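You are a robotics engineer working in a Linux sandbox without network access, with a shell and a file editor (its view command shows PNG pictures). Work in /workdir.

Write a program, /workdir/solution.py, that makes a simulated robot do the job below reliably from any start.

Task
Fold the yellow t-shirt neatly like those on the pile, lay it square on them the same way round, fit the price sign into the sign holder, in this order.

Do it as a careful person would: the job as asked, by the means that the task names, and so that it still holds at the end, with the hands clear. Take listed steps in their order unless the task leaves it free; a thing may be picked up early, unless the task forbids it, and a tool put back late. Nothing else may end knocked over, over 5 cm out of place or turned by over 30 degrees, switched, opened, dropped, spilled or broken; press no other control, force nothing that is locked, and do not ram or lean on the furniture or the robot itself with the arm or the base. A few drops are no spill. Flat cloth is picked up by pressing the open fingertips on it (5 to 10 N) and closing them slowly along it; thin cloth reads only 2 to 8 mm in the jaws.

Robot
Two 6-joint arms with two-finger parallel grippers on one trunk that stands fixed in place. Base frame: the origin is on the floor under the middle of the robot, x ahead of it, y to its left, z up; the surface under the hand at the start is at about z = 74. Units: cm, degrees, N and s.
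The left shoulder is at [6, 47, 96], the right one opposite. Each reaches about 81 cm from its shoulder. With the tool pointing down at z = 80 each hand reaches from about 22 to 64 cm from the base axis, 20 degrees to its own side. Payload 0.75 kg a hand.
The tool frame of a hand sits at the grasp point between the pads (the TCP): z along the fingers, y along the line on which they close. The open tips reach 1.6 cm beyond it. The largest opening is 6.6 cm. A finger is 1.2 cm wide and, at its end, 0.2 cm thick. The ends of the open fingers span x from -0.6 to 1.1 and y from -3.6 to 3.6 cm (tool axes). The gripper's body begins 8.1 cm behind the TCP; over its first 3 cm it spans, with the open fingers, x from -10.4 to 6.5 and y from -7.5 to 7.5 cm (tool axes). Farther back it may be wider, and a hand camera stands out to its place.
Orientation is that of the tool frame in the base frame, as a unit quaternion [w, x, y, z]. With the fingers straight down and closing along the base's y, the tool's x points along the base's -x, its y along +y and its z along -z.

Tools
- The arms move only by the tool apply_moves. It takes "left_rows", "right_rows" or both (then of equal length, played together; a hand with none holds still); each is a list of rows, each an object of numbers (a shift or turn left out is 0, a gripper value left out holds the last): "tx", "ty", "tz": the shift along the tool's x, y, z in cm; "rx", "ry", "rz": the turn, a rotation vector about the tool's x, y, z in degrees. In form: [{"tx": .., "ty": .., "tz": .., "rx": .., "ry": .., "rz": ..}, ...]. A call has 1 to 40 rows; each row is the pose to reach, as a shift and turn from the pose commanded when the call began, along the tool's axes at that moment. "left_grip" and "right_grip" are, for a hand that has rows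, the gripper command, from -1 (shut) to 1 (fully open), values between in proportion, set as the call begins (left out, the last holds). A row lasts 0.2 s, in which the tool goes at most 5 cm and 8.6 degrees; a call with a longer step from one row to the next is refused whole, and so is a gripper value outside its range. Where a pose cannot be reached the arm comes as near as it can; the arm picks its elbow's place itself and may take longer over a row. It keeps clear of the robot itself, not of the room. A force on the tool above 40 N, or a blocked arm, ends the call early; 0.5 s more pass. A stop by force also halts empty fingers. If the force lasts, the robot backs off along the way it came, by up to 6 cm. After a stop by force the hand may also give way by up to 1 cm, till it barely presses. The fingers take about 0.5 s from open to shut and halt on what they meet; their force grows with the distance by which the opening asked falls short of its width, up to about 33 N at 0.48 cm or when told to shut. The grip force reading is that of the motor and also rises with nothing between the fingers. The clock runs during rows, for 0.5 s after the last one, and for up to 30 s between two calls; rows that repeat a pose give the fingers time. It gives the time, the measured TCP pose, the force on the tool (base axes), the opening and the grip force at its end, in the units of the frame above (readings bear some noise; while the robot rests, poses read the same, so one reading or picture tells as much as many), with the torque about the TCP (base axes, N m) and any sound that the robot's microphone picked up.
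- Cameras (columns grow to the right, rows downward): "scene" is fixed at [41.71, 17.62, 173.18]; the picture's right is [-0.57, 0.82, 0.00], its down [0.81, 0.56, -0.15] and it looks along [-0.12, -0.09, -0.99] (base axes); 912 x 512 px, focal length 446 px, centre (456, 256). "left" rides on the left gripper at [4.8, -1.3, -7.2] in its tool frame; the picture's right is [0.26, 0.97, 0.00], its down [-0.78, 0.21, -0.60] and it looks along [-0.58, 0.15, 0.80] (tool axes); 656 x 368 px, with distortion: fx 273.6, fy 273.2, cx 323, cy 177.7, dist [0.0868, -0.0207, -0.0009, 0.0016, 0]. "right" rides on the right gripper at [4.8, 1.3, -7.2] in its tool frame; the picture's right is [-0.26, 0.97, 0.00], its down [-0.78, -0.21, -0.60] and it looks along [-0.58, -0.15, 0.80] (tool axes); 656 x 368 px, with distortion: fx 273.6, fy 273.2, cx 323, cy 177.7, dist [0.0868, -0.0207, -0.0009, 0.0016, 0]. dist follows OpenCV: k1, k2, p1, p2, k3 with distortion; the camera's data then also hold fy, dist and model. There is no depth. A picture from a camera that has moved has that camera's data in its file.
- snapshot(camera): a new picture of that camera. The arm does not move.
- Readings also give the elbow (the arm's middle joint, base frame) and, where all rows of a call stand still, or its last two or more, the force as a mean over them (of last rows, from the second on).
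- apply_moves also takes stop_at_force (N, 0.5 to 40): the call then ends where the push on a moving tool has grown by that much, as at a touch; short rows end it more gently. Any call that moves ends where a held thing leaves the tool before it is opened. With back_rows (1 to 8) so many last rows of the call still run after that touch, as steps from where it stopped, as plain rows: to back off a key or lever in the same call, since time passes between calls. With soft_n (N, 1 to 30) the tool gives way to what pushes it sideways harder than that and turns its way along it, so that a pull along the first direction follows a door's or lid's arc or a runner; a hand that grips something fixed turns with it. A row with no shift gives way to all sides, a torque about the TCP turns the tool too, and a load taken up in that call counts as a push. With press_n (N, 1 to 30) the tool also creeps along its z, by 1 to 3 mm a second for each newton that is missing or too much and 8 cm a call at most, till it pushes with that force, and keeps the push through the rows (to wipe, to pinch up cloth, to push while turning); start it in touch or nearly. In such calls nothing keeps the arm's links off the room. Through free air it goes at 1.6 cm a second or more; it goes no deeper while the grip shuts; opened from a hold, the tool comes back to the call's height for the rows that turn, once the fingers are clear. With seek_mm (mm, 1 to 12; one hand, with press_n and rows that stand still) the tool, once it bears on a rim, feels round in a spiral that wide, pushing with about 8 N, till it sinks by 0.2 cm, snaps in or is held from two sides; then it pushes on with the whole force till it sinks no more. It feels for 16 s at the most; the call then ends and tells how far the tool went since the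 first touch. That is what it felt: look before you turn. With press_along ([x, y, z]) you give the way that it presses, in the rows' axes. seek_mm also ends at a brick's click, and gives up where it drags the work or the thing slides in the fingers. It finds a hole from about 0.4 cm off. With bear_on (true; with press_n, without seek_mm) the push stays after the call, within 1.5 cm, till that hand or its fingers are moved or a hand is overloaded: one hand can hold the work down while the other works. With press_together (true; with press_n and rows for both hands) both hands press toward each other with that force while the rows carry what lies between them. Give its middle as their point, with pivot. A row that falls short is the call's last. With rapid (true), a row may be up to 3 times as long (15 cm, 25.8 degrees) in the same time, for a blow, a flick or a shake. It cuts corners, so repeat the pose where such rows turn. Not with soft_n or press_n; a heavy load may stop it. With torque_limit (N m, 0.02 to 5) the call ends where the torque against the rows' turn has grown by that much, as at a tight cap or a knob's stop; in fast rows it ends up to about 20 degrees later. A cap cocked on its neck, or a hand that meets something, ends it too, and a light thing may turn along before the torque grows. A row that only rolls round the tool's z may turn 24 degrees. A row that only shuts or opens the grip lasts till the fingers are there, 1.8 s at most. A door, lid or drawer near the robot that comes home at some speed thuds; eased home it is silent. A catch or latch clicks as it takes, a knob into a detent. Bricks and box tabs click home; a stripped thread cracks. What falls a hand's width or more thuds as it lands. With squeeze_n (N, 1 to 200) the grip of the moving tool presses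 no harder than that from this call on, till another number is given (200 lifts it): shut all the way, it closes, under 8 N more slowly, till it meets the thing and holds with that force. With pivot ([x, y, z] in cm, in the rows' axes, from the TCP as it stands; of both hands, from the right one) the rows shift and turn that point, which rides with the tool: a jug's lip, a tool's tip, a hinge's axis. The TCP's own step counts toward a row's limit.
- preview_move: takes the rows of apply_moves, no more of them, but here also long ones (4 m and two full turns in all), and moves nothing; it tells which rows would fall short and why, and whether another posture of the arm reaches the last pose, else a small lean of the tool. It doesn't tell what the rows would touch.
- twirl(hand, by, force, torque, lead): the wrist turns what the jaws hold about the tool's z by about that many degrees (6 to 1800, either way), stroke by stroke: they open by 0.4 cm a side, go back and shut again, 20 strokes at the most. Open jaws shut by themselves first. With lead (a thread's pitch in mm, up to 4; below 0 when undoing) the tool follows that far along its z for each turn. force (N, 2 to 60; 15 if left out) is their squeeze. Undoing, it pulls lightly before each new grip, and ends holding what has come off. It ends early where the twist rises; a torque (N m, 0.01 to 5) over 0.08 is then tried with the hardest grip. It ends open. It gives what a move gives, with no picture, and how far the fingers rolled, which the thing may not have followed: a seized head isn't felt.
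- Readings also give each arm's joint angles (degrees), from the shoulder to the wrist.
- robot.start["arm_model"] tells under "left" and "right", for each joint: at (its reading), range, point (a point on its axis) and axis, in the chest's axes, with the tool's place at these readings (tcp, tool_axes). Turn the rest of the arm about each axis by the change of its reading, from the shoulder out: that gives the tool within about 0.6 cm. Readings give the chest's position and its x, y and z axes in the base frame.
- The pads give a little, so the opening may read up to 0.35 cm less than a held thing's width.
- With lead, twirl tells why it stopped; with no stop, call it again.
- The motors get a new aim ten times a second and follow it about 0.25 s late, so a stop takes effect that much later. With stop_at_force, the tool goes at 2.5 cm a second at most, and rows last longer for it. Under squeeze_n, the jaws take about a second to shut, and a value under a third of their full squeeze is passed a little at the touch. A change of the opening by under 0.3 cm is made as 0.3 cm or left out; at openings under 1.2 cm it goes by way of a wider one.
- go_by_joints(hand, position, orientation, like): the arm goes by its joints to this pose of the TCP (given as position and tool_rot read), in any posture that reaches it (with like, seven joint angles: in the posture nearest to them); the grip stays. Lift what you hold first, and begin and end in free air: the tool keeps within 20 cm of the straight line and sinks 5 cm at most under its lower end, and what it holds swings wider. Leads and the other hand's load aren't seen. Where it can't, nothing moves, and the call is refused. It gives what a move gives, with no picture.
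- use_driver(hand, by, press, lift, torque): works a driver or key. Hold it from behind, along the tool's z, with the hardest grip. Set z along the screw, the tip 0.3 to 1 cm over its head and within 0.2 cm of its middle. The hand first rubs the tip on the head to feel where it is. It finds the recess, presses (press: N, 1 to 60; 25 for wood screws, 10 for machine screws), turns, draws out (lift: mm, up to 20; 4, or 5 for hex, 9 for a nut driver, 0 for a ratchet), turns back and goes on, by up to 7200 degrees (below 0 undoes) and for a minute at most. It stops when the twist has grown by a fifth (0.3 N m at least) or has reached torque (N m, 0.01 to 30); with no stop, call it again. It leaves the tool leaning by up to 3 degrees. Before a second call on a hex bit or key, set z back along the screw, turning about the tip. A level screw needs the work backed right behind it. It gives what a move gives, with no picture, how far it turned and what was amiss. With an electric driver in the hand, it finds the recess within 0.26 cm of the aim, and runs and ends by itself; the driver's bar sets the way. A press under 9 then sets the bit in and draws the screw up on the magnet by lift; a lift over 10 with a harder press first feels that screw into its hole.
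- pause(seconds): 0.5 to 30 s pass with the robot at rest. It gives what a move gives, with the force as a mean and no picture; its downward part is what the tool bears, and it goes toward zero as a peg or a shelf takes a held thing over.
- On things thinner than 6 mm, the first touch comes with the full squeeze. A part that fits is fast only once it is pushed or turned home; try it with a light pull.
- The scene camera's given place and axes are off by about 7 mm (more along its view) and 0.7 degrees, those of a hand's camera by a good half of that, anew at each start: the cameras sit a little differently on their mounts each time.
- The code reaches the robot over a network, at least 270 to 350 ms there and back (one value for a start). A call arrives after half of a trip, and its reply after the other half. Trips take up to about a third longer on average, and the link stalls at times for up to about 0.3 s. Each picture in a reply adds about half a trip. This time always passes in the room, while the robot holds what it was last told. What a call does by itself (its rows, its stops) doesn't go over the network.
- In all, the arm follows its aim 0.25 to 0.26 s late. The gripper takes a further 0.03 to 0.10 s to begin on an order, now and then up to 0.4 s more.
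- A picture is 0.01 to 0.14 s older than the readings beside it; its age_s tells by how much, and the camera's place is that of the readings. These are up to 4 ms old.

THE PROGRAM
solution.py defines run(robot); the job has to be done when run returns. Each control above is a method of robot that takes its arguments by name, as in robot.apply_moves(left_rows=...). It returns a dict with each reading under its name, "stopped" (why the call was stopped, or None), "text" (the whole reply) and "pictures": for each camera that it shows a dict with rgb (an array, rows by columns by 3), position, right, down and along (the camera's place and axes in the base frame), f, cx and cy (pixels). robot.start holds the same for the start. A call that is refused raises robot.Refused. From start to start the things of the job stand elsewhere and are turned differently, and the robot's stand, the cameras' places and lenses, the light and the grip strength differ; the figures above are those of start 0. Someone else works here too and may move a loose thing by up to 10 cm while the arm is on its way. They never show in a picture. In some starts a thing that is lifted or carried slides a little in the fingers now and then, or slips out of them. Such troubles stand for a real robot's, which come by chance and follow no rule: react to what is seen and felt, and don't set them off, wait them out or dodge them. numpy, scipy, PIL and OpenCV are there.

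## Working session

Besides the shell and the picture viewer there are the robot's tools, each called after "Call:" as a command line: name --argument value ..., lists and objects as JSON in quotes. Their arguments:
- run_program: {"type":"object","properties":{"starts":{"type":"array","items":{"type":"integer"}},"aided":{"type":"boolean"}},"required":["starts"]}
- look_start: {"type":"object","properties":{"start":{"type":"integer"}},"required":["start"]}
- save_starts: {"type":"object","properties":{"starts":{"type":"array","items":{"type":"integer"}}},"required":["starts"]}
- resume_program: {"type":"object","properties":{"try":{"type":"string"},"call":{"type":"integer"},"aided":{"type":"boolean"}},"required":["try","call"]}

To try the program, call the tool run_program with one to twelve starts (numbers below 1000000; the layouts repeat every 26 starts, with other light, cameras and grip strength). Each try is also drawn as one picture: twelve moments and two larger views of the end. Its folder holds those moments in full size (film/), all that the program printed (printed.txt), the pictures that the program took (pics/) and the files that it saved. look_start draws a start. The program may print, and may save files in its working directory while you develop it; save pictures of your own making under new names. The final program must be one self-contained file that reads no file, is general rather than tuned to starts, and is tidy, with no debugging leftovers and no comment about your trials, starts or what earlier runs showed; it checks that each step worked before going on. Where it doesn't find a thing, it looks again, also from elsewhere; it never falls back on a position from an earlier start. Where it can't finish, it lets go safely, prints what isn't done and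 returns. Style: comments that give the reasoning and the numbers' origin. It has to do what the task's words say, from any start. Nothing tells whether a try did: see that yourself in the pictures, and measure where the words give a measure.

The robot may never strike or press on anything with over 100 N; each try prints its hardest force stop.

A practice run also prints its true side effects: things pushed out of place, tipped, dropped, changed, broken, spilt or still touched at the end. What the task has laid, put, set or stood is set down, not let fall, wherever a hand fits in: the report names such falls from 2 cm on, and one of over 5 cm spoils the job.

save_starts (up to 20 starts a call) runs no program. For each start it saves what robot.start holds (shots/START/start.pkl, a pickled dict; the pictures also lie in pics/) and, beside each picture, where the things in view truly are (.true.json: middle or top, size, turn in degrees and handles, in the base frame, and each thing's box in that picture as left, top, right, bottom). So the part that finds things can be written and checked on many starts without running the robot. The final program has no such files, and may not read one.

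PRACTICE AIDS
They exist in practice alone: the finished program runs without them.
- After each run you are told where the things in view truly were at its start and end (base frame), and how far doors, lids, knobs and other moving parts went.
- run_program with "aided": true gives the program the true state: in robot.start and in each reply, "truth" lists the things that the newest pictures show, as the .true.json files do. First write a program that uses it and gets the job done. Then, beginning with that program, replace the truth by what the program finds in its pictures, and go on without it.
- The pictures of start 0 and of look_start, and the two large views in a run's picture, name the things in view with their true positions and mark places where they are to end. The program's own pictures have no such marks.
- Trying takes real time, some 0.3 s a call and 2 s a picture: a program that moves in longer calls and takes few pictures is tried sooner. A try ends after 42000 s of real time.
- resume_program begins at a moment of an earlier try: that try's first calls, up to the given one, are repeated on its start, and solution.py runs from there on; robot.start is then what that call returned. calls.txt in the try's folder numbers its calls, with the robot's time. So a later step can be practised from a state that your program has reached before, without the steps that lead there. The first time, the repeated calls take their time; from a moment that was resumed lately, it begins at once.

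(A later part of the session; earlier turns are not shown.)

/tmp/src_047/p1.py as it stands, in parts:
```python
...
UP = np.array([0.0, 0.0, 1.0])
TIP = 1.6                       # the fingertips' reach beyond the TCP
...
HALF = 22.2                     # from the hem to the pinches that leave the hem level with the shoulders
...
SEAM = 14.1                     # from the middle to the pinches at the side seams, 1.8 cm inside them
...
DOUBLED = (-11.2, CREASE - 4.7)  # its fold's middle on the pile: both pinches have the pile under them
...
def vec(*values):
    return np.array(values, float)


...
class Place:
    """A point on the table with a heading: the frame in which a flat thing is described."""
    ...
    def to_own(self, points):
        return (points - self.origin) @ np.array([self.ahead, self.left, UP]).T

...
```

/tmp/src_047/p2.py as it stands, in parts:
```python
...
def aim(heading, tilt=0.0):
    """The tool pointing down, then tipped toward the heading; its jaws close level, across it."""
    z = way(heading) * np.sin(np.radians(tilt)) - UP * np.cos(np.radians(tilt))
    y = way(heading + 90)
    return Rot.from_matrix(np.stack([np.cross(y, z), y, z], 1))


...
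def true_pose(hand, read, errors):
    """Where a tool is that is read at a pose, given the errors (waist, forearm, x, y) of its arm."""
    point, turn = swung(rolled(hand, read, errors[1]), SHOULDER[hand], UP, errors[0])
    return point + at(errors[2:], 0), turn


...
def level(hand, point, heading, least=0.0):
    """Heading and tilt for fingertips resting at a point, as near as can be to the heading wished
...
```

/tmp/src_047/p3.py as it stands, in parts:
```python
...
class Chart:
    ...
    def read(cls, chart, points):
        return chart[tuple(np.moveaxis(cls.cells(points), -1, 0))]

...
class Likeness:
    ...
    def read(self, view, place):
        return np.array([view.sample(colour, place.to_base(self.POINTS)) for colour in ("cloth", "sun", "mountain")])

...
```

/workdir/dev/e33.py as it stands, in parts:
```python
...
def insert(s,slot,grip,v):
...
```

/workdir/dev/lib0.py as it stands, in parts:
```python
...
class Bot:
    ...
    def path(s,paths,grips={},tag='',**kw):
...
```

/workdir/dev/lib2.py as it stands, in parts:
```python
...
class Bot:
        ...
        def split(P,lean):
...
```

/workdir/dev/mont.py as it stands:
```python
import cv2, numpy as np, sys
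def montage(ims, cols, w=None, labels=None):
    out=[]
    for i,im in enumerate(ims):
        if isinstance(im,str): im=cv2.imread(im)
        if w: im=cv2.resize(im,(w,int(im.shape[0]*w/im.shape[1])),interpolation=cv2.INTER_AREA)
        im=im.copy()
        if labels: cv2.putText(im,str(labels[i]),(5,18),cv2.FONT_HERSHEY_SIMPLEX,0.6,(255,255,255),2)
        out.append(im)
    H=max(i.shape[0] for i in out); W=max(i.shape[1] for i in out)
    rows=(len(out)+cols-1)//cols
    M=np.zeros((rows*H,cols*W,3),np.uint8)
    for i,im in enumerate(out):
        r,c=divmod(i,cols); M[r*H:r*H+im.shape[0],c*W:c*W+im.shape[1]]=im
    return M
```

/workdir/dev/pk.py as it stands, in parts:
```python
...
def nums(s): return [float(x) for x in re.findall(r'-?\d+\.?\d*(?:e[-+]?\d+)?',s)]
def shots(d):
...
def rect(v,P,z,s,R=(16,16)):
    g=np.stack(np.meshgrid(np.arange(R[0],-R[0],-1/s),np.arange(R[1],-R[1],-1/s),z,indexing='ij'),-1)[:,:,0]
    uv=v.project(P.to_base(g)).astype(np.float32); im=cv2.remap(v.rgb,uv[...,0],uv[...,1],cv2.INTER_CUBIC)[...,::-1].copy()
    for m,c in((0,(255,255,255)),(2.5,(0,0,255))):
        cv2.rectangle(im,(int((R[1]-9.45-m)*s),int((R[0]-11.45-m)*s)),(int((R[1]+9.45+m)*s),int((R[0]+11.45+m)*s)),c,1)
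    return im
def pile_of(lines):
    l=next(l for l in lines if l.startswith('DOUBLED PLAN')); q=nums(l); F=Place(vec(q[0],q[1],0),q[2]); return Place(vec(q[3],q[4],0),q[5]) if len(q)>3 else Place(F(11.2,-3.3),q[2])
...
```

```bash
cd /workdir && cat > dev/hl.py <<'E'
"""hl.py RUNS: seam pinch place against the doubled shirt's hem length"""
import sys; sys.path.insert(0,'/workdir/dev')
from pk import *
np.set_printoptions(precision=1,suppress=True,linewidth=220,sign=' ',floatmode='fixed')
R=[]
for run in sys.argv[1:]:
  for d in sorted(glob.glob(f'runs/{run}_start*')):
    L=open(d+'/log.txt').read().split('\n')
    try: j=next(i for i,l in enumerate(L) if l.startswith('DOUBLED PLAN')); k=next(i for i,l in enumerate(L) if l.startswith('DOUBLED ('))
    except StopIteration: continue
    i=max(i for i in range(j) if L[i].startswith('FLAT (')); q=nums(L[i]); H=Place(vec(q[3],q[4],0),q[5]); mt=q[9] if len(q)>9 else np.nan
    sn=lambda e:np.array(nums([l for l in L[:e] if l.startswith('  snap') and 'own' in l][-1])[1:16]).reshape(5,3)
    t=sn(j); a=H.to_own(t); q=nums(L[j]); F=Place(vec(q[0],q[1],0),q[2]); b=F.to_own(sn(k))
    c=nums(next(l for l in L if l.startswith('CAL'))); err={'left':c[7:11],'right':c[11:15]}
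    raw=[];cal=[];th=[];n=[]
    for h,s in (('left',1),('right',-1)):
        g=[x for x in range(i,j) if L[x].startswith('GRIP '+h)]; n.append(len(g)); th.append(nums(L[g[-1]])[-2])
        p=np.array(nums(L[g[-1]-1].split('] ',1)[1])[:3]); hd,tl=level(h,H(HALF,SEAM*s,74.3),H.heading+90); turn=aim(hd,tl)
        raw.append(H.to_own(p+TIP*turn.apply(UP))); P,T=true_pose(h,(p,turn),np.array(err[h])); cal.append(H.to_own(P+TIP*T.apply(UP)))
    D=b[:2,0].mean()-b[4,0]
    print(run,d.split('start')[1].ljust(3),'true hem',a[:2,0],'mt %.1f'%mt,'cal L',cal[0],'R',cal[1],'raw',np.array(raw)[:,0],n,'%.2f %.2f'%tuple(th),'| hem',b[:2,0],'neck %.1f D %4.1f'%(b[4,0],D))
    if abs(a[0,0]-a[1,0])<1.2 and b[0,1]-b[1,1]>27 and abs(b[0,0]-b[1,0])<4.5: R.append([D,np.mean(cal,0)[0],np.mean(raw,0)[0],a[:2,0].mean(),mt,np.mean(th),a[4,0]])
R=np.array(R); R=R[~np.isnan(R).any(1)]; np.set_printoptions(precision=2); print(len(R),R.mean(0),R.std(0)); print(np.corrcoef(R.T)[0])
for cols in([1],[1,3],[2,3],[1,3,4],[1,4],[1,3,4,5,6]):
    A=np.c_[R[:,cols],np.ones(len(R))]; w=np.linalg.lstsq(A,R[:,0],rcond=None)[0]; print(cols,w,(R[:,0]-A@w).std())
E
python3 dev/hl.py 039 040 043 046
```

```text
039 107 true hem [ 0.3 -0.2] mt 26.0 cal L [ 22.2  14.4  75.0] R [ 21.7 -13.3  74.4] raw [ 22.1  21.6] [1, 1] 0.27 0.32 | hem [ 19.3  20.9] neck 20.1 D -0.0
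039 112 true hem [ 0.7  0.6] mt 26.5 cal L [ 21.8  13.8  74.2] R [ 22.5 -13.3  74.8] raw [ 21.8  22.6] [1, 1] 0.32 0.27 | hem [ 19.3  20.3] neck 20.5 D -0.7
039 117 true hem [ 0.8  0.9] mt 26.5 cal L [ 22.2  14.1  75.1] R [ 21.8 -13.5  74.8] raw [ 22.2  21.7] [1, 1] 0.32 0.29 | hem [ 19.0  21.5] neck 20.2 D  0.1
039 120 true hem [ 1.5  0.8] mt 26.2 cal L [ 21.9  13.8  74.2] R [ 22.6 -13.4  74.9] raw [ 21.9  23.2] [1, 1] 0.21 0.24 | hem [ 17.3  20.0] neck 22.0 D -3.4
039 121 true hem [ 0.2  0.6] mt 25.9 cal L [ 21.9  14.2  74.7] R [ 21.9 -13.4  75.0] raw [ 22.4  22.0] [1, 1] 0.29 0.29 | hem [ 18.9  20.0] neck 20.4 D -0.9
039 122 true hem [ 3.9  2.1] mt 25.8 cal L [ 22.0  14.1  74.4] R [ 21.5 -13.2  74.7] raw [ 22.1  21.2] [1, 1] 0.31 0.29 | hem [ 20.1  20.6] neck 19.4 D  1.0
039 123 true hem [-2.6 -2.7] mt 22.9 cal L [ 19.7  12.9  74.9] R [ 19.8 -13.4  74.8] raw [ 19.7  19.8] [2, 1] 0.20 0.28 | hem [ 16.3  21.3] neck 20.1 D -1.3
039 125 true hem [ 0.7  0.4] mt 25.3 cal L [ 22.1  13.9  74.3] R [ 22.1 -13.4  74.9] raw [ 22.2  22.8] [1, 1] 0.32 0.29 | hem [ 20.1  20.4] neck 20.6 D -0.4
039 127 true hem [-0.3  0.4] mt 25.7 cal L [ 22.2  13.8  74.6] R [ 21.8 -13.4  74.5] raw [ 22.2  21.5] [1, 1] 0.19 0.33 | hem [ 19.5  21.2] neck 19.6 D  0.8
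039 135 true hem [ 0.6  0.1] mt 25.7 cal L [ 22.2  13.7  74.6] R [ 22.5 -12.1  74.2] raw [ 22.2  23.0] [1, 2] 0.34 0.18 | hem [ 19.1  21.3] neck 21.0 D -0.8
040 108 true hem [ 0.6  1.2] mt 25.0 cal L [ 22.0  14.5  74.3] R [ 21.8 -13.4  74.6] raw [ 22.1  20.7] [1, 1] 0.32 0.32 | hem [ 19.8  21.2] neck 19.9 D  0.6
040 110 true hem [ 1.8  1.1] mt 25.7 cal L [ 22.0  14.7  74.4] R [ 21.8 -13.3  74.6] raw [ 22.1  21.0] [1, 1] 0.31 0.33 | hem [ 18.9  21.1] neck 19.6 D  0.4
040 112 true hem [ 0.8  0.5] mt 25.9 cal L [ 21.8  14.3  74.2] R [ 22.9 -13.1  74.9] raw [ 21.8  22.9] [1, 2] 0.32 0.27 | hem [ 19.1  22.0] neck 20.8 D -0.3
040 113 true hem [ 0.4  0.8] mt 26.2 cal L [ 22.1  14.7  74.7] R [ 22.1 -13.3  74.5] raw [ 22.1  22.5] [1, 1] 0.28 0.32 | hem [ 18.0  20.4] neck 21.1 D -1.9
040 117 true hem [ 0.7  0.7] mt 26.7 cal L [ 22.3  14.8  75.0] R [ 21.9 -13.4  74.8] raw [ 22.2  21.9] [1, 1] 0.30 0.30 | hem [ 19.8  20.6] neck 20.3 D -0.1
040 118 true hem [ 0.2 -0.4] mt 25.9 cal L [ 22.1  14.7  75.1] R [ 22.0 -13.2  74.6] raw [ 21.8  22.7] [1, 1] 0.29 0.32 | hem [ 18.7  20.8] neck 19.9 D -0.2
040 119 true hem [ 0.4  0.5] mt 25.8 cal L [ 21.8  14.6  74.5] R [ 21.8 -13.4  74.3] raw [ 22.3  21.4] [1, 1] 0.33 0.22 | hem [ 19.0  20.3] neck 20.9 D -1.2
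040 122 true hem [-0.4  2.4] mt 25.8 cal L [ 21.7  14.7  74.4] R [ 21.6 -13.4  74.7] raw [ 21.9  21.3] [2, 1] 0.31 0.22 | hem [ 19.5  20.3] neck 19.9 D  0.1
040 123 true hem [ 0.9  0.7] mt 26.4 cal L [ 22.2  14.6  74.8] R [ 22.3 -13.4  74.7] raw [ 22.2  22.3] [1, 1] 0.25 0.30 | hem [ 18.3  20.6] neck 20.3 D -0.9
040 124 true hem [ 1.0  0.3] mt 26.0 cal L [ 22.1  14.8  74.9] R [ 22.1 -13.7  74.4] raw [ 21.5  22.2] [1, 1] 0.34 0.38 | hem [ 18.5  21.7] neck 20.7 D -0.7
040 126 true hem [ 0.4  0.6] mt 25.7 cal L [ 22.0  14.7  74.7] R [ 21.8 -13.3  74.7] raw [ 22.2  21.7] [1, 1] 0.26 0.29 | hem [ 19.8  20.6] neck 20.4 D -0.2
040 135 true hem [ 0.2  0.3] mt 26.2 cal L [ 22.2  14.8  74.8] R [ 22.1 -13.5  74.3] raw [ 22.2  22.7] [1, 1] 0.32 0.24 | hem [ 19.2  20.6] neck 20.2 D -0.3
043 157 true hem [-0.6  0.6] mt 25.4 cal L [ 21.9  14.7  74.6] R [ 21.8 -13.5  74.8] raw [ 22.0  22.1] [1, 1] 0.34 0.31 | hem [ 20.8  21.1] neck 18.3 D  2.6
043 158 true hem [ 1.3  1.5] mt 25.0 cal L [ 22.0  14.4  74.2] R [ 22.5 -13.4  74.9] raw [ 22.1  22.3] [1, 1] 0.23 0.29 | hem [ 19.4  19.6] neck 20.7 D -1.2
043 160 true hem [ 0.8  0.9] mt 25.9 cal L [ 22.0  14.7  74.3] R [ 22.0 -12.7  74.4] raw [ 22.1  21.0] [1, 2] 0.34 0.31 | hem [ 19.8  18.0] neck 20.3 D -1.4
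043 161 true hem [ 0.3  0.3] mt 25.9 cal L [ 22.2  14.2  74.7] R [ 22.1 -13.4  74.3] raw [ 22.2  22.7] [1, 1] 0.27 0.21 | hem [ 18.8  20.3] neck 20.3 D -0.8
043 169 true hem [ 7.0  1.2] mt 25.9 cal L [ 21.9  14.5  74.5] R [ 22.0 -13.6  74.7] raw [ 22.0  21.9] [1, 1] 0.34 0.30 | hem [ 20.1  21.3] neck 20.5 D  0.2
043 172 true hem [ 0.9  0.4] mt 25.2 cal L [ 21.9  14.4  74.3] R [ 22.4 -13.2  75.0] raw [ 21.9  23.0] [1, 1] 0.29 0.35 | hem [ 19.9  20.4] neck 20.5 D -0.3
043 173 true hem [ 0.2 -0.2] mt 25.9 cal L [ 22.1  14.5  74.7] R [ 22.0 -13.2  74.6] raw [ 22.5  22.1] [1, 1] 0.30 0.32 | hem [ 19.3  20.1] neck 20.4 D -0.7
043 174 true hem [-0.8 -0.5] mt 25.4 cal L [ 21.7  14.2  74.8] R [ 22.6 -13.2  74.5] raw [ 21.9  22.3] [3, 2] 0.29 0.20 | hem [ 16.4  19.1] neck 20.5 D -2.8
043 175 true hem [ 1.3  1.7] mt 25.9 cal L [ 21.4  14.2  74.2] R [ 22.1 -13.5  74.6] raw [ 21.5  22.2] [3, 1] 0.32 0.21 | hem [ 14.3  20.2] neck 21.9 D -4.6
043 180 true hem [ 0.2  1.0] mt 25.7 cal L [ 21.8  14.3  74.3] R [ 21.8 -13.5  73.9] raw [ 21.8  21.4] [1, 1] 0.26 0.30 | hem [ 20.0  20.5] neck 20.8 D -0.6
043 181 true hem [ 0.2  0.0] mt 26.4 cal L [ 22.4  14.4  74.8] R [ 22.3 -13.4  74.2] raw [ 21.8  22.3] [1, 1] 0.32 0.28 | hem [ 18.2  20.2] neck 20.1 D -0.9
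043 199 true hem [ 0.1  0.3] mt 25.7 cal L [ 21.9  14.5  74.6] R [ 22.4 -12.7  74.6] raw [ 22.1  22.6] [1, 2] 0.35 0.30 | hem [ 18.7  18.9] neck 20.0 D -1.2
046 210 true hem [ 1.0  1.4] mt 26.8 cal L [ 22.1  14.7  74.6] R [ 22.0 -13.5  74.9] raw [ 22.2  21.9] [1, 1] 0.24 0.35 | hem [ 18.1  21.5] neck 21.5 D -1.7
046 212 true hem [ 0.4  1.1] mt 25.4 cal L [ 22.0  14.5  74.3] R [ 21.7 -13.7  74.4] raw [ 22.1  20.3] [2, 1] 0.30 0.30 | hem [ 19.2  21.1] neck 19.2 D  1.0
046 213 true hem [ 0.4  0.6] mt 24.5 cal L [ 21.9  14.6  74.4] R [ 22.2 -13.4  74.1] raw [ 21.7  23.0] [1, 1] 0.26 0.20 | hem [ 19.5  20.9] neck 21.2 D -0.9
046 216 true hem [-0.3 -0.2] mt 25.8 cal L [ 21.8  14.4  74.2] R [ 22.4 -13.4  74.8] raw [ 21.7  22.4] [1, 1] 0.36 0.24 | hem [ 20.7  21.4] neck 19.8 D  1.2
046 217 true hem [ 0.6  0.6] mt 26.1 cal L [ 22.0  14.6  74.5] R [ 22.1 -13.4  74.6] raw [ 21.9  22.6] [1, 1] 0.32 0.32 | hem [ 18.6  20.4] neck 20.2 D -0.7
046 221 true hem [ 0.5 -0.3] mt 25.4 cal L [ 22.1  14.6  75.1] R [ 22.3 -13.4  74.8] raw [ 21.9  22.0] [1, 1] 0.27 0.31 | hem [ 18.0  22.3] neck 19.4 D  0.8
046 224 true hem [ 1.2  1.3] mt 25.8 cal L [ 21.8  14.4  74.3] R [ 21.9 -13.4  74.8] raw [ 21.9  22.5] [1, 1] 0.30 0.23 | hem [ 18.3  20.2] neck 21.5 D -2.3
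046 225 true hem [ 0.4  0.1] mt 26.6 cal L [ 22.4  14.4  75.0] R [ 21.9 -13.2  74.9] raw [ 22.6  21.9] [1, 1] 0.32 0.34 | hem [ 19.1  19.9] neck 20.2 D -0.7
046 226 true hem [ 4.8  1.5] mt 25.8 cal L [ 22.6  14.2  74.6] R [ 22.1 -13.4  74.5] raw [ 22.8  21.7] [1, 1] 0.29 0.19 | hem [ 20.6  18.3] neck 19.9 D -0.5
046 227 true hem [ 0.6  0.5] mt 26.2 cal L [ 22.1  14.6  74.8] R [ 21.8 -13.2  74.8] raw [ 22.2  21.8] [1, 1] 0.30 0.30 | hem [ 19.6  21.7] neck 20.4 D  0.2
046 231 true hem [ 0.1  0.3] mt 25.0 cal L [ 22.0  14.4  74.6] R [ 22.2 -12.8  74.4] raw [ 22.1  22.0] [2, 2] 0.27 0.30 | hem [ 16.9  21.3] neck 19.9 D -0.8
046 233 true hem [-0.4 -0.1] mt 25.4 cal L [ 22.2  14.6  74.7] R [ 22.0 -13.4  74.2] raw [ 21.7  22.4] [1, 1] 0.27 0.30 | hem [ 18.0  21.2] neck 19.9 D -0.3
37 [-0.51 22.07 22.08  0.45 25.80  0.29 23.92] [ 0.83  0.14  0.31  0.44  0.49  0.03  2.05]
[ 1.00 -0.17 -0.37 -0.00 -0.01  0.26 -0.09]
[1] [-0.99 21.24] 0.8172950567417571
[1, 3] [-1.05 -0.08 22.62] 0.8165023870127426
[2, 3] [-1.05 -0.19 22.79] 0.7673829258675702
[1, 3, 4] [-1.05 -0.08  0.00 22.56] 0.8165011230109858
[1, 4] [-0.99  0.00 21.21] 0.8172946633542311
[1, 3, 4, 5, 6] [-0.92 -0.15 -0.22 10.71 -0.08 24.21] 0.7707303525673563
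```

```bash
cd /workdir && awk '/^FLAT \(/{f=1} f{print} /^DOUBLED \(/{exit}' runs/043_start157/log.txt | cut -c1-250; awk '/^DOUBLED PLAN/{f=1} f{print} /^DOUBLED \(/{exit}' runs/046_start221/log.txt | cut -c1-250
```

```text
FLAT (55.6 18.1 h-55.0) (45.1 37.1 h-62.6) 1.0 0.77712584 1.0 [25.42  0.62 26.33  2.18]
   FIND PILE (55.1 -3.1 h16.1) 1.0 0.68125784
[85 hover t=168.6 w=785] l [67.7 24.1 92. ] e[-0.3  0.3 -1. ] F[-8  4  0] o4.0 g0.0 q[33  0 69  0] | r [42.9 10.2 91.8] e[ 0.  -0.4 -1.2] F[-4 -7 -1] o3.95 g0.1 q[37  0 58  0] 
  snap 86 scene ('own', [[56.8, 43.8, 74.2], [30.1, 28.6, 74.6], [38.2, -1.6, 76.8], [76.9, 19.7, 75.0]], [57.5, 14.3, 74.2], 78.0) ([55.3, -3.3], 18.0) ([55.0, -2.7], 16.0)
DISTURBED 0.0
[87 pinch t=171.8 w=790] l [66.9 24.2 77.8] e[-0.2  0.2 -0.6] F[0 1 0] o3.51 g0.1 q[ 45 -39  55  75] | r [42.3  9.8 77.4] e[-0.1 -0.4 -0.8] F[ 0 -1  0] o3.46 g0.0 q[ 47 -31  43  54] 
[88 pinch t=173.2 w=805] l [67.1 24.1 76. ] e[-0.3  0.4 -0.3] F[-6  4  5] o3.51 g0.3 q[ 44 -39  55  75] | r [42.5 10.3 76. ] e[ 0.1 -0.3 -0.1] F[-3 -7  7] o3.43 g0.0 q[ 44 -32  43  55] 
[89 pinch t=174.9 w=836] l [67.2 24.  76. ] e[-0.2  0.4 -0.3] F[-6  4  7] o3.51 g0.8 q[ 43 -39  55  76] 
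[90 pinch t=176.6 w=865] l [67.4 24.1 75.9] e[ 0.1  0.  -0. ] F[-2  2  7] o1.14 g1.7 q[ 43 -40  55  76] 
[91 shut_on_cloth t=178.1 w=893] l [67.5 23.9 75.9] e[ 0.2 -0.1  0.3] F[ 2 -1  8] o0.34 g31.2 q[ 42 -40  54  76] 
GRIP left [(0.34, 31.2)]
[92 pinch t=179.9 w=919] r [42.5 10.4 76. ] e[ 0.1 -0.2 -0.1] F[-2 -5  8] o3.43 g0.0 q[ 44 -32  43  55] 
[93 pinch t=181.5 w=939] r [42.4 10.6 76. ] e[-0.1  0.2 -0. ] F[-2 -6  8] o1.2 g0.9 q[ 44 -32  43  56] 
[94 shut_on_cloth t=183.0 w=956] r [42.4 10.8 76. ] e[0.  0.2 0.3] F[-5 -8 10] o0.42 g7.4 q[ 43 -32  43  56] 
[95 shut_on_cloth t=184.5 w=970] r [42.4 10.8 76. ] e[0.  0.2 0.3] F[-3 -7  9] o0.49 g1.6 q[ 43 -32  43  55] 
[96 shut_on_cloth t=185.7 w=983] r [42.4 10.8 76. ] e[0.  0.2 0.3] F[-3 -8  9] o0.31 g30.7 q[ 43 -32  43  55] 
GRIP right [(0.42, 7.4), (0.31, 30.7)]
DOUBLED PLAN (43.4 -2.8 h15.8) (55.1 -3.0 h15.8)
[97 carry t=189.1 w=1030] l [ 71.4  18.6 107.1] e[ 0.5  0.  -4.1] F[ 0  0 -1] o0.29 g31.0 q[38  0 42 51] | r [ 46.2   5.9 109.9] e[ 0.3  0.5 -3.4] F[-2 -2 -3] o0.31 g31.5 q[38  1 58 25] 
[98 carry t=194.8 w=1107] l [ 64.4  18.  105.4] e[ 0.3 -0.1 -3.4] F[ 5 -3  0] o0.26 g31.3 q[ 40   0  63 132] | r [ 71.8  -9.  110.3] e[-0.1  0.5 -1.8] F[-6 -2 -2] o0.29 g30.7 q[ 36   1  16 -76] 
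[99 carry t=196.4 w=1125] l [ 64.1  18.1 102.1] e[-0.   0.  -0.7] F[ 2 -1  2] o0.26 g30.8 q[ 47   0  59 132] | r [ 71.7  -9.1 104.9] e[-0.1  0.4 -1.1] F[0 2 2] o0.29 g31.0 q[ 38   2  20 -77] 
   miss [ 0.82 -0.39 -0.92] [1.17 1.19 0.19]
[100 carry t=197.8 w=1142] l [63.3 18.2 95.6] e[-0.  -0.2 -2. ] F[ 4 -3  0] o0.26 g30.7 q[ 60   0  48 132] | r [ 70.4 -10.1  98.1] e[-0.2  0.5 -1.6] F[-9 -4 -2] o0.26 g30.7 q[ 36   1  35 -77] 
   miss [-0.05 -0.22 -1.36] [-0.26 -0.02 -0.99]
[101 carry t=199.3 w=1161] l [57.5 16.9 92. ] e[-0.1 -0.1 -2.7] F[ 6 -4 -1] o0.26 g31.0 q[ 79   0  36 135] | r [ 64.9 -11.9  92.4] e[-0.2  0.3 -3.9] F[ 0  2 -2] o0.26 g30.8 q[ 36   1  57 -76] 
   miss [-0.09  0.04 -1.01] [-0.35 -0.42 -3.13]
[102 carry t=201.1 w=1187] l [50.2 15.  86.5] e[-0.2  0.1 -2.3] F[ 6 -4 -1] o0.26 g31.4 q[ 98   0  21 141] | r [ 58.1 -13.8  88.9] e[-0.1  0.1 -3.2] F[ 5  4 -1] o0.26 g30.7 q[ 74   1  36 -74] 
   miss [-0.14  0.1  -0.04] [ 0.03 -0.18 -0.18]
[103 carry t=202.7 w=1211] l [44.3 13.1 82.8] e[-0.   0.1 -0.3] F[ 0 -2  1] o0.26 g31.3 q[108   2  13 145] | r [ 51.6 -15.4  83.5] e[-0.4  0.  -2.6] F[ 3  3 -1] o0.26 g30.7 q[ 96   0  19 -71] 
   miss [ 0.07 -0.04  1.74] [-0.26 -0.07 -0.06]
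[104 carry t=203.9 w=1229] l [42.  12.4 79.6] e[ 0.1  0.  -0. ] F[-1 -1  1] o0.26 g31.1 q[108   2  14 147] | r [ 49.5 -16.3  81.8] e[-0.3 -0.2 -2.5] F[ 4  4 -2] o0.26 g31.0 q[103   1  14 -72] 
   miss [ 0.07 -0.01  0.16] [ 0.04 -0.2  -0.06]
[105 carry t=204.9 w=1245] l [39.8 11.8 78.7] e[ 0.1  0.  -0.2] F[2 0 1] o0.26 g31.3 q[110   1  14 151] | r [ 47.5 -16.6  81.4] e[-0.2 -0.2 -2.3] F[ 3  3 -2] o0.26 g30.8 q[107   1  13 -70] 
   miss [-0.05  0.   -0.18] [0.13 0.01 0.01]
[106 leave_fold t=206.1 w=1263] l [39.6 11.9 78.6] e[-0.1  0.  -0.3] F[ 1 -1  2] o2.47 g0.2 q[110   1  14 150] | r [ 47.4 -16.7  81.4] e[-0.3 -0.2 -2.2] F[ 3  2 -3] o2.47 g0.1 q[107   2  13 -71] 
[107 leave_fold t=207.5 w=1283] l [36.1 11.2 78.1] e[-0.2  0.3 -1.7] F[ 2 -2 -2] o2.47 g0.0 q[113  -8  13 163] | r [ 44.2 -17.7  82.5] e[-0.1 -0.4 -2. ] F[ 3  4 -1] o2.47 g0.0 q[114  -3  11 -65] 
[108 release t=208.5 w=1285] l [36.  11.2 78.2] e[-0.3  0.3 -1.7] F[ 2 -2 -2] o2.47 g0.1 q[113  -8  13 164] | r [ 44.1 -17.8  82.5] e[-0.2 -0.4 -2. ] F[ 4  2 -1] o2.47 g0.0 q[114  -4  11 -65] 
[109 release t=209.9 w=1286] l [35.8 11.3 86.6] e[-0.5  0.4 -2.3] F[ 0  0 -3] o2.47 g0.1 q[111  -4  27 160] | r [ 43.9 -17.8  90.8] e[-0.4 -0.4 -2.7] F[ 0 -1 -2] o2.47 g0.2 q[111  -2  25 -66] 
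[110 park t=211.1 w=1287] l [36.  11.2 93.6] e[-0.3  0.3 -2.4] F[ 1  0 -3] o2.47 g0.0 q[105  -4  40 159] | r [ 44.  -17.7  93.3] e[-0.3 -0.4 -2.7] F[ 0  0 -2] o2.47 g0.1 q[108  -2  30 -66] 
[111 park t=214.2 w=1289] l [ 32.3  62.2 108.8] e[ 0.2  0.1 -1.3] F[ 0  0 -2] o2.47 g0.0 q[95 -1 96  0] 
[112 park t=216.5 w=1290] r [ 32.2 -62.3 108.7] e[ 0.2 -0.1 -1.3] F[ 1  0 -2] o2.47 g0.0 q[95  0 96 -1] 
  snap 113 scene ('own', [[59.9, 15.2, 74.2], [67.3, -9.9, 74.8], [56.1, -16.2, 74.1], [47.0, 18.0, 74.3]], [60.9, 2.6, 78.7], 79.7)
DOUBLED (43.4 -2.8 h15.8) (40.7 -2.5 h15.6) [-2.51  0.93] -0.36 1.0 0.67119384
DOUBLED PLAN (46.0 -0.4 h-10.3) (56.4 -5.8 h-10.3)
[118 carry t=247.4 w=2730] l [ 72.7  12.3 106.3] e[ 0.4 -0.2 -5.1] F[ 1  0 -1] o0.27 g33.6 q[36  2 26 34] | r [ 45.9   0.6 112. ] e[-0.1  0.1 -1. ] F[-5 -6 -5] o0.31 g32.2 q[37  1 72 25] 
[119 carry t=251.5 w=2828] l [ 74.4   9.7 108. ] e[ 0.2  0.  -1.7] F[-7  4 -1] o0.27 g32.5 q[25  2 17 90] | r [ 68.5 -18.3 110.1] e[-0.   0.  -1.4] F[-2 -1  0] o0.27 g33.5 q[ 37   1  51 -55] 
[120 carry t=253.2 w=2872] l [ 74.3   9.7 101.2] e[ 0.1  0.  -2.5] F[ 0  0 -1] o0.27 g32.9 q[33  2 14 90] | r [ 68.5 -18.3 104.6] e[ 0.  0. -1.] F[-2 -1  0] o0.27 g33.2 q[ 38   1  53 -55] 
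   miss [ 1.41 -0.72 -0.97] [ 1.07  0.52 -0.74]
[121 carry t=254.6 w=2907] l [72.7 10.3 96.4] e[-0.   0.  -2.1] F[ 2 -1  0] o0.27 g32.8 q[34  2 26 90] | r [ 67.2 -18.9  99.1] e[-0.2 -0.  -1.1] F[-7 -2 -4] o0.27 g32.7 q[ 40   1  58 -55] 
   miss [-0.2   0.05 -0.02] [-0.45 -0.15 -0.42]
[122 carry t=256.2 w=2958] l [66.6 11.2 89.8] e[-0.3  0.1 -4.4] F[ 0  1 -2] o0.27 g32.9 q[36  2 50 92] | r [ 61.8 -17.6  92.8] e[-0.2 -0.  -3.5] F[ 6  4 -1] o0.27 g32.7 q[ 65   1  45 -52] 
   miss [-0.69  0.31 -3.21] [-0.04  0.03 -2.76]
[123 carry t=257.9 w=3005] l [60.  12.3 86. ] e[-0.3  0.2 -3.7] F[ 6 -5 -1] o0.27 g33.0 q[66  2 37 94] | r [ 54.4 -16.7  89. ] e[-0.3 -0.3 -2.7] F[ 4  3 -2] o0.27 g32.8 q[ 89   2  30 -48] 
   miss [-0.11  0.08 -0.53] [-0.11 -0.21 -0.04]
[124 carry t=259.5 w=3058] l [53.5 13.7 80.7] e[-0.5  0.5 -3.1] F[ 4 -3 -2] o0.27 g33.1 q[89  2 20 96] | r [ 48.2 -15.3  83.8] e[-0.2 -0.2 -2.2] F[ 5  3 -1] o0.27 g32.8 q[103   1  16 -43] 
   miss [-0.23  0.23 -0.38] [0.   0.11 0.22]
[125 carry t=260.7 w=3110] l [51.3 14.1 79. ] e[-0.6  0.6 -2.9] F[ 4 -3 -2] o0.27 g33.2 q[95  2 15 97] | r [ 45.6 -14.9  82. ] e[-0.3 -0.2 -1.9] F[ 3  3 -1] o0.27 g32.4 q[108   0  13 -40] 
   miss [-0.05  0.11 -0.31] [-0.13  0.03  0.11]
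[126 carry t=261.9 w=3163] l [49.1 14.4 78.6] e[-0.6  0.6 -2.8] F[ 3 -2 -3] o0.27 g32.7 q[99  2 13 99] | r [ 43.6 -14.5  81.2] e[-0.3 -0.2 -2. ] F[ 4  2 -2] o0.27 g33.0 q[109   2  15 -40] 
   miss [-0.08  0.02 -0.29] [-0.09  0.02 -0.23]
[127 leave_fold t=263.2 w=3204] l [49.  14.2 78.6] e[-0.7  0.5 -2.7] F[ 2 -2 -2] o2.46 g0.0 q[99  4 13 97] | r [ 43.5 -14.6  81.1] e[-0.4 -0.2 -2.1] F[ 3  3 -2] o2.5 g0.1 q[109   2  15 -39] 
[128 leave_fold t=264.6 w=3236] l [45.8 14.9 79.6] e[-0.4  0.5 -2.6] F[ 3 -2 -2] o2.46 g0.2 q[107  -4  11 106] | r [ 40.1 -14.   82.1] e[-0.4 -0.2 -1.9] F[ 3  3 -1] o2.5 g0.1 q[114  -7  14 -27] 
[129 release t=265.6 w=3236] l [45.8 14.9 79.6] e[-0.5  0.5 -2.6] F[ 4 -2 -2] o2.46 g0.1 q[107  -4  11 106] | r [ 40.1 -14.   82.2] e[-0.4 -0.2 -1.9] F[ 3  3 -3] o2.5 g0.2 q[114  -7  14 -28] 
[130 release t=267.1 w=3238] l [45.6 14.7 88.4] e[-0.6  0.4 -2.8] F[ 0  0 -3] o2.46 g0.1 q[104  -2  25 104] | r [ 40.  -14.1  90.6] e[-0.4 -0.4 -2.5] F[-1  0 -2] o2.5 g0.1 q[109  -3  30 -31] 
[131 park t=268.3 w=3238] l [45.7 14.5 93. ] e[-0.4  0.3 -2.9] F[ 1  0 -2] o2.46 g0.1 q[100  -1  33 104] | r [ 40.2 -13.9  93.4] e[-0.2 -0.3 -2.6] F[ 0  0 -2] o2.5 g0.1 q[106  -3  35 -32] 
[132 park t=270.7 w=3240] l [ 32.7  61.7 108.7] e[ 0.3  0.1 -1.3] F[ 0  1 -2] o2.46 g0.0 q[95  2 96  1] 
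[133 park t=273.2 w=3242] r [ 32.2 -61.7 108.7] e[ 0.3 -0.1 -1.3] F[ 0  0 -2] o2.5 g0.1 q[96  1 96  0] 
  snap 134 scene ('own', [[67.0, 14.4, 74.2], [65.8, -16.0, 78.2], [48.2, -16.3, 74.1], [59.5, 14.5, 75.2]], [64.8, -5.2, 79.3], 81.1)
DOUBLED (46.0 -0.4 h-10.3) (44.1 1.9 h-16.3) [-2.27  1.97] -10.04 1.0 0.5922051
```

```bash
cd /workdir && cat > dev/hl2.py <<'E'
"""hl2.py RUNS: seam pinch posture against the doubled shirt's hem length"""
import sys; sys.path.insert(0,'/workdir/dev')
from pk import *
np.set_printoptions(precision=1,suppress=True,linewidth=220,sign=' ',floatmode='fixed')
R=[];T=[]
for run in sys.argv[1:]:
  for d in sorted(glob.glob(f'runs/{run}_start*')):
    L=open(d+'/log.txt').read().split('\n')
    try: j=next(i for i,l in enumerate(L) if l.startswith('DOUBLED PLAN')); k=next(i for i,l in enumerate(L) if l.startswith('DOUBLED ('))
    except StopIteration: continue
    i=max(i for i in range(j) if L[i].startswith('FLAT (')); q=nums(L[i]); H=Place(vec(q[3],q[4],0),q[5])
    sn=lambda e:np.array(nums([l for l in L[:e] if l.startswith('  snap') and 'own' in l][-1])[1:16]).reshape(5,3)
    t=sn(j); a=H.to_own(t); q=nums(L[j]); F=Place(vec(q[0],q[1],0),q[2]); b=F.to_own(sn(k))
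    Q=[];th=[];tl=[]
    for h,s in (('left',1),('right',-1)):
        g=[x for x in range(i,j) if L[x].startswith('GRIP '+h)]; th.append(nums(L[g[-1]])[-2])
        Q.append(nums(L[g[-1]-1].split(' q[')[1].split(']')[0])); tl.append(level(h,H(HALF,SEAM*s,74.3),H.heading+90))
    D=b[:2,0].mean()-b[4,0]; n=int(d.split('start')[1]); last=[l for l in L[j:k] if ' carry ' in l][-1]
    T.append((H.heading,'%s %3d lay %2d h%4.0f pile h%4.0f'%(run,n,n%26,H.heading,F.heading),'qL',np.array(Q[0][1:3]),'qR',np.array(Q[1][1:3]),'hd/tilt',np.round(np.ravel(tl)).astype(int),'%.2f %.2f'%tuple(th),re.findall(r' o(\S+)',last),'| hem',b[:2,0],'sl',b[[3,2],0],'neck %.1f D %4.1f'%(b[4,0],D)))
for t in sorted(T,key=lambda t:t[0]): print(*t[1:])
E
python3 dev/hl2.py 038 039 040 043 046
```

```text
038 117 lay 13 h -70 pile h -11 qL [-19.0  61.0] qR [-30.0  54.0] hd/tilt [ 20  25  20  32] 0.19 0.30 ['0.19', '0.29'] | hem [ 18.0  20.9] sl [ 11.9  10.9] neck 21.7 D -2.2
040 124 lay 20 h -69 pile h  11 qL [-28.0  58.0] qR [-3.0 72.0] hd/tilt [ 21  32  21   5] 0.34 0.38 ['0.31', '0.34'] | hem [ 18.5  21.7] sl [ 13.1   9.6] neck 20.7 D -0.7
043 169 lay 13 h -68 pile h -10 qL [-10.0  68.0] qR [-17.0  60.0] hd/tilt [ 22  12  22  22] 0.34 0.30 ['0.3', '0.29'] | hem [ 20.1  21.3] sl [ 10.7  10.4] neck 20.5 D  0.2
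040 126 lay 22 h -65 pile h  -8 qL [-30.0  58.0] qR [-33.0  47.0] hd/tilt [ 25  32  25  32] 0.26 0.29 ['0.23', '0.29'] | hem [ 19.8  20.6] sl [ 9.6  9.4] neck 20.4 D -0.2
039 117 lay 13 h -65 pile h -12 qL [-17.0  64.0] qR [-19.0  55.0] hd/tilt [ 25  22  25  25] 0.32 0.29 ['0.29', '0.27'] | hem [ 19.0  21.5] sl [ 12.3  10.5] neck 20.2 D  0.1
046 221 lay 13 h -65 pile h -10 qL [-39.0  40.0] qR [-12.0  59.0] hd/tilt [  6  45  25  20] 0.27 0.31 ['0.27', '0.27'] | hem [ 18.0  22.3] sl [ 10.6   5.0] neck 19.4 D  0.8
040 117 lay 13 h -64 pile h -12 qL [-25.0  60.0] qR [-21.0  52.0] hd/tilt [ 26  30  26  28] 0.30 0.30 ['0.29', '0.27'] | hem [ 19.8  20.6] sl [ 10.4   8.9] neck 20.3 D -0.1
040 122 lay 18 h -64 pile h   3 qL [-18.0  60.0] qR [-50.0  37.0] hd/tilt [ 26  22  31  48] 0.31 0.22 ['0.29', '0.19'] | hem [ 19.5  20.3] sl [ 12.3  10.6] neck 19.9 D  0.1
039 125 lay 21 h -63 pile h  -6 qL [-12.0  67.0] qR [-22.0  50.0] hd/tilt [ 27  15  27  32] 0.32 0.29 ['0.27', '0.27'] | hem [ 20.1  20.4] sl [ 11.9  10.0] neck 20.6 D -0.4
040 118 lay 14 h -63 pile h  -5 qL [-37.0  57.0] qR [-12.0  55.0] hd/tilt [ 27  40  27  20] 0.29 0.32 ['0.27', '0.29'] | hem [ 18.7  20.8] sl [  9.8  10.4] neck 19.9 D -0.2
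043 157 lay  1 h -63 pile h  16 qL [-40.0  54.0] qR [-32.0  43.0] hd/tilt [ 27  40  27  38] 0.34 0.31 ['0.26', '0.26'] | hem [ 20.8  21.1] sl [ 9.1  8.6] neck 18.3 D  2.6
039 122 lay 18 h -62 pile h   2 qL [-19.0  61.0] qR [-46.0  31.0] hd/tilt [ 28  22  36  45] 0.31 0.29 ['0.26', '0.26'] | hem [ 20.1  20.6] sl [ 13.2  10.0] neck 19.4 D  1.0
039 121 lay 17 h -61 pile h  -7 qL [-40.0  50.0] qR [-42.0  28.0] hd/tilt [ 23  42  36  45] 0.29 0.29 ['0.25', '0.25'] | hem [ 18.9  20.0] sl [ 10.9   9.5] neck 20.4 D -0.9
039 107 lay  3 h -60 pile h   7 qL [-35.0  55.0] qR [-21.0  45.0] hd/tilt [ 24  42  30  28] 0.27 0.32 ['0.27', '0.29'] | hem [ 19.3  20.9] sl [  8.8  10.6] neck 20.1 D -0.0
038 107 lay  3 h -59 pile h   6 qL [-34.0  56.0] qR [-21.0  46.0] hd/tilt [ 25  42  31  28] 0.27 0.29 ['0.25', '0.29'] | hem [ 15.7  20.8] sl [  9.5  10.4] neck 18.8 D -0.6
046 217 lay  9 h -59 pile h   4 qL [-28.0  59.0] qR [-19.0  48.0] hd/tilt [ 31  30  31  30] 0.32 0.32 ['0.26', '0.29'] | hem [ 18.6  20.4] sl [  9.9  11.0] neck 20.2 D -0.7
046 227 lay 19 h -59 pile h   8 qL [-30.0  60.0] qR [-11.0  56.0] hd/tilt [ 31  32  31  22] 0.30 0.30 ['0.3', '0.28'] | hem [ 19.6  21.7] sl [ 13.6   9.8] neck 20.4 D  0.2
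038 129 lay 25 h -58 pile h  12 qL [-30.0  54.0] qR [-37.0  34.0] hd/tilt [ 26  38  32  40] 0.24 0.31 ['0.2', '0.27'] | hem [ 18.5  21.2] sl [ 9.7  8.4] neck 19.2 D  0.6
040 110 lay  6 h -56 pile h  -2 qL [-1.0 73.0] qR [-43.0  26.0] hd/tilt [ 34   5  41  48] 0.31 0.33 ['0.3', '0.3'] | hem [ 18.9  21.1] sl [ 11.6   9.9] neck 19.6 D  0.4
039 123 lay 19 h -56 pile h   6 qL [-32.0  58.0] qR [-6.0 55.0] hd/tilt [ 12  40  34  15] 0.20 0.28 ['0.17', '0.28'] | hem [ 16.3  21.3] sl [ 12.2   8.6] neck 20.1 D -1.3
046 225 lay 17 h -55 pile h  -8 qL [-48.0  51.0] qR [-42.0  29.0] hd/tilt [ 22  35  35  48] 0.32 0.34 ['0.27', '0.29'] | hem [ 19.1  19.9] sl [ 10.9  10.0] neck 20.2 D -0.7
038 127 lay 23 h -55 pile h  -1 qL [-47.0  58.0] qR [-24.0  39.0] hd/tilt [ 28  35  35  32] 0.24 0.33 ['0.19', '0.29'] | hem [ 20.1  20.9] sl [ 12.1   7.5] neck 19.5 D  1.0
046 210 lay  2 h -55 pile h   3 qL [-24.0  63.0] qR [-15.0  49.0] hd/tilt [ 35  28  35  28] 0.24 0.35 ['0.21', '0.32'] | hem [ 18.1  21.5] sl [ 13.9  11.7] neck 21.5 D -1.7
046 212 lay  4 h -52 pile h   3 qL [-43.0  59.0] qR [-38.0  30.0] hd/tilt [ 31  32  38  40] 0.30 0.30 ['0.28', '0.3'] | hem [ 19.2  21.1] sl [ 12.0  11.0] neck 19.2 D  1.0
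043 180 lay 24 h -52 pile h   0 qL [  0.0  65.0] qR [-22.0  47.0] hd/tilt [ 38   0  38  30] 0.26 0.30 ['0.26', '0.26'] | hem [ 20.0  20.5] sl [  9.9  12.4] neck 20.8 D -0.6
040 113 lay  9 h -50 pile h   9 qL [-32.0  63.0] qR [-10.0  46.0] hd/tilt [ 40  32  40  28] 0.28 0.32 ['0.2', '0.28'] | hem [ 18.0  20.4] sl [ 10.9  10.2] neck 21.1 D -1.9
040 123 lay 19 h -50 pile h   6 qL [-27.0  63.0] qR [-1.0 61.0] hd/tilt [ 32  32  40  15] 0.25 0.30 ['0.25', '0.28'] | hem [ 18.3  20.6] sl [ 12.0   9.8] neck 20.3 D -0.9
038 123 lay 19 h -48 pile h   8 qL [-24.0  65.0] qR [-1.0 58.0] hd/tilt [ 34  35  42  18] 0.20 0.30 ['0.2', '0.25'] | hem [ 17.7  20.2] sl [ 13.5  14.1] neck 21.6 D -2.7
038 135 lay  5 h -47 pile h  -5 qL [-23.0  67.0] qR [-10.0  38.0] hd/tilt [ 43  30  43  30] 0.34 0.27 ['0.32', '0.26'] | hem [ 16.0  20.1] sl [ 12.0   9.8] neck 19.9 D -1.8
040 135 lay  5 h -46 pile h  -6 qL [-37.0  59.0] qR [-6.0 41.0] hd/tilt [ 36  45  44  30] 0.32 0.24 ['0.27', '0.23'] | hem [ 19.2  20.6] sl [ 10.9   8.2] neck 20.2 D -0.3
040 108 lay  4 h -46 pile h   2 qL [-5.0 73.0] qR [-20.0  42.0] hd/tilt [ 44  10  44  32] 0.32 0.32 ['0.31', '0.29'] | hem [ 19.8  21.2] sl [ 9.4  9.7] neck 19.9 D  0.6
039 135 lay  5 h -45 pile h  -5 qL [-38.0  60.0] qR [-8.0 32.0] hd/tilt [ 29  30  45  32] 0.34 0.18 ['0.27', '0.18'] | hem [ 19.1  21.3] sl [  8.8  10.1] neck 21.0 D -0.8
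046 231 lay 23 h -45 pile h   2 qL [-39.0  54.0] qR [-7.0 42.0] hd/tilt [ 21  32  45  28] 0.27 0.30 ['0.23', '0.27'] | hem [ 16.9  21.3] sl [ 11.8  10.8] neck 19.9 D -0.8
043 173 lay 17 h -45 pile h  -5 qL [-38.0  49.0] qR [-6.0 32.0] hd/tilt [ 22  40  45  38] 0.30 0.32 ['0.24', '0.3'] | hem [ 19.3  20.1] sl [ 9.4  8.2] neck 20.4 D -0.7
043 199 lay 17 h -44 pile h  -8 qL [-36.0  50.0] qR [-4.0 40.0] hd/tilt [ 22  38  46  30] 0.35 0.30 ['0.27', '0.3'] | hem [ 18.7  18.9] sl [  8.9  11.7] neck 20.0 D -1.2
038 104 lay  0 h -44 pile h   5 qL [  2.0  62.0] qR [-12.0  41.0] hd/tilt [ 46   0  46  28] 0.30 0.34 ['0.3', '0.3'] | hem [ 18.7  21.0] sl [  8.2  10.4] neck 19.4 D  0.5
039 127 lay 23 h -44 pile h  -3 qL [-42.0  54.0] qR [-6.0 38.0] hd/tilt [ 22  32  46  32] 0.19 0.33 ['0.18', '0.31'] | hem [ 19.5  21.2] sl [ 13.5  10.9] neck 19.6 D  0.8
046 233 lay 25 h -44 pile h   2 qL [-32.0  50.0] qR [-2.0 42.0] hd/tilt [ 22  38  46  30] 0.27 0.30 ['0.23', '0.27'] | hem [ 18.0  21.2] sl [ 9.7  7.6] neck 19.9 D -0.3
040 119 lay 15 h -43 pile h   4 qL [-26.0  69.0] qR [-8.0 48.0] hd/tilt [ 47  28  47  28] 0.33 0.22 ['0.31', '0.22'] | hem [ 19.0  20.3] sl [ 10.9  11.7] neck 20.9 D -1.2
046 224 lay 16 h -43 pile h   4 qL [  1.0  66.0] qR [-5.0 45.0] hd/tilt [ 47   0  47  28] 0.30 0.23 ['0.29', '0.23'] | hem [ 18.3  20.2] sl [ 12.4  12.3] neck 21.5 D -2.3
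043 161 lay  5 h -42 pile h  -6 qL [-38.0  64.0] qR [  2.0  52.0] hd/tilt [ 31  25  48  20] 0.27 0.21 ['0.27', '0.21'] | hem [ 18.8  20.3] sl [ 11.8   8.6] neck 20.3 D -0.8
046 226 lay 18 h -42 pile h   6 qL [-44.0  62.0] qR [-3.0 45.0] hd/tilt [ 32  28  48  28] 0.29 0.19 ['0.26', '0.19'] | hem [ 20.6  18.3] sl [ 14.1  11.6] neck 19.9 D -0.5
043 174 lay 18 h -39 pile h   1 qL [-44.0  56.0] qR [  1.0  39.0] hd/tilt [ 25  35  51  30] 0.29 0.20 ['0.26', '0.2'] | hem [ 16.4  19.1] sl [ 12.0   8.1] neck 20.5 D -2.8
046 213 lay  5 h -38 pile h  -5 qL [-10.0  73.0] qR [  0.0  37.0] hd/tilt [ 52  15  52  30] 0.26 0.20 ['0.23', '0.2'] | hem [ 19.5  20.9] sl [ 10.0   9.7] neck 21.2 D -0.9
043 181 lay 25 h -37 pile h   2 qL [-42.0  51.0] qR [  7.0  38.0] hd/tilt [ 18  35  53  30] 0.32 0.28 ['0.26', '0.22'] | hem [ 18.2  20.2] sl [ 8.2  8.1] neck 20.1 D -0.9
043 160 lay  4 h -35 pile h   5 qL [-1.0 76.0] qR [-5.0 40.0] hd/tilt [ 55   8  55  30] 0.34 0.31 ['0.31', '0.27'] | hem [ 19.8  18.0] sl [  9.5  10.3] neck 20.3 D -1.4
043 175 lay 19 h -34 pile h   5 qL [  0.0  71.0] qR [  4.0  57.0] hd/tilt [ 56   0  56  18] 0.32 0.21 ['0.29', '0.21'] | hem [ 14.3  20.2] sl [ 13.7   8.9] neck 21.9 D -4.6
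046 216 lay  8 h -24 pile h  10 qL [-3.0 59.0] qR [  8.0  57.0] hd/tilt [ 66   0  66  18] 0.36 0.24 ['0.34', '0.22'] | hem [ 20.7  21.4] sl [ 11.8   9.3] neck 19.8 D  1.2
039 120 lay 16 h -23 pile h   0 qL [  1.0  55.0] qR [ 17.0  36.0] hd/tilt [ 67   0  67  32] 0.21 0.24 ['0.2', '0.22'] | hem [ 17.3  20.0] sl [ 13.9  11.4] neck 22.0 D -3.4
038 112 lay  8 h -19 pile h  10 qL [-2.0 62.0] qR [  8.0  64.0] hd/tilt [-109    0   71   10] 0.34 0.23 ['0.32', '0.23'] | hem [ 19.1  20.5] sl [ 11.6  12.1] neck 21.0 D -1.1
039 112 lay  8 h -18 pile h  10 qL [-3.0 59.0] qR [ 10.0  63.0] hd/tilt [-108    0   72   15] 0.32 0.27 ['0.3', '0.25'] | hem [ 19.3  20.3] sl [ 11.2   9.8] neck 20.5 D -0.7
040 112 lay  8 h -16 pile h  10 qL [-3.0 58.0] qR [ 10.0  63.0] hd/tilt [-106    0   74   12] 0.32 0.27 ['0.29', '0.25'] | hem [ 19.1  22.0] sl [ 9.7  8.5] neck 20.8 D -0.3
038 120 lay 16 h -15 pile h   0 qL [  1.0  50.0] qR [ 25.0  39.0] hd/tilt [ 75   0  75  32] 0.27 0.34 ['0.24', '0.31'] | hem [ 19.2  20.5] sl [ 13.5  11.3] neck 20.9 D -1.0
043 172 lay 16 h -12 pile h   1 qL [  1.0  53.0] qR [ 36.0  38.0] hd/tilt [-102    0   78   40] 0.29 0.35 ['0.28', '0.32'] | hem [ 19.9  20.4] sl [ 12.5   8.2] neck 20.5 D -0.3
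043 158 lay  2 h  -5 pile h -11 qL [  1.0  53.0] qR [ 18.0  59.0] hd/tilt [-95   0  85  22] 0.23 0.29 ['0.18', '0.29'] | hem [ 19.4  19.6] sl [ 11.9   9.9] neck 20.7 D -1.2
```

```bash
cd /workdir && python3 - <<'E'
import sys; sys.path.insert(0,'/workdir/dev')
from un import *
L=[]
for r,n in (('043',157),('046',221)):
    lines,get=shots(f'/workdir/runs/{r}_start{n}'); P=pile_of(lines)
    L.append(rect(get('^FLAT \('),Place(P(3,25),P.heading),74.5,13,(28,28)))
    L.append(rect(get('^DOUBLED \('),Place(P(0,0),P.heading),78,13,(28,28)))
cv2.imwrite('/workdir/view/a.jpg',montage(L,2,None,['157','157','221','221']))
E
```

```text
<stdin>:6: SyntaxWarning: invalid escape sequence '\('
<stdin>:7: SyntaxWarning: invalid escape sequence '\('
```

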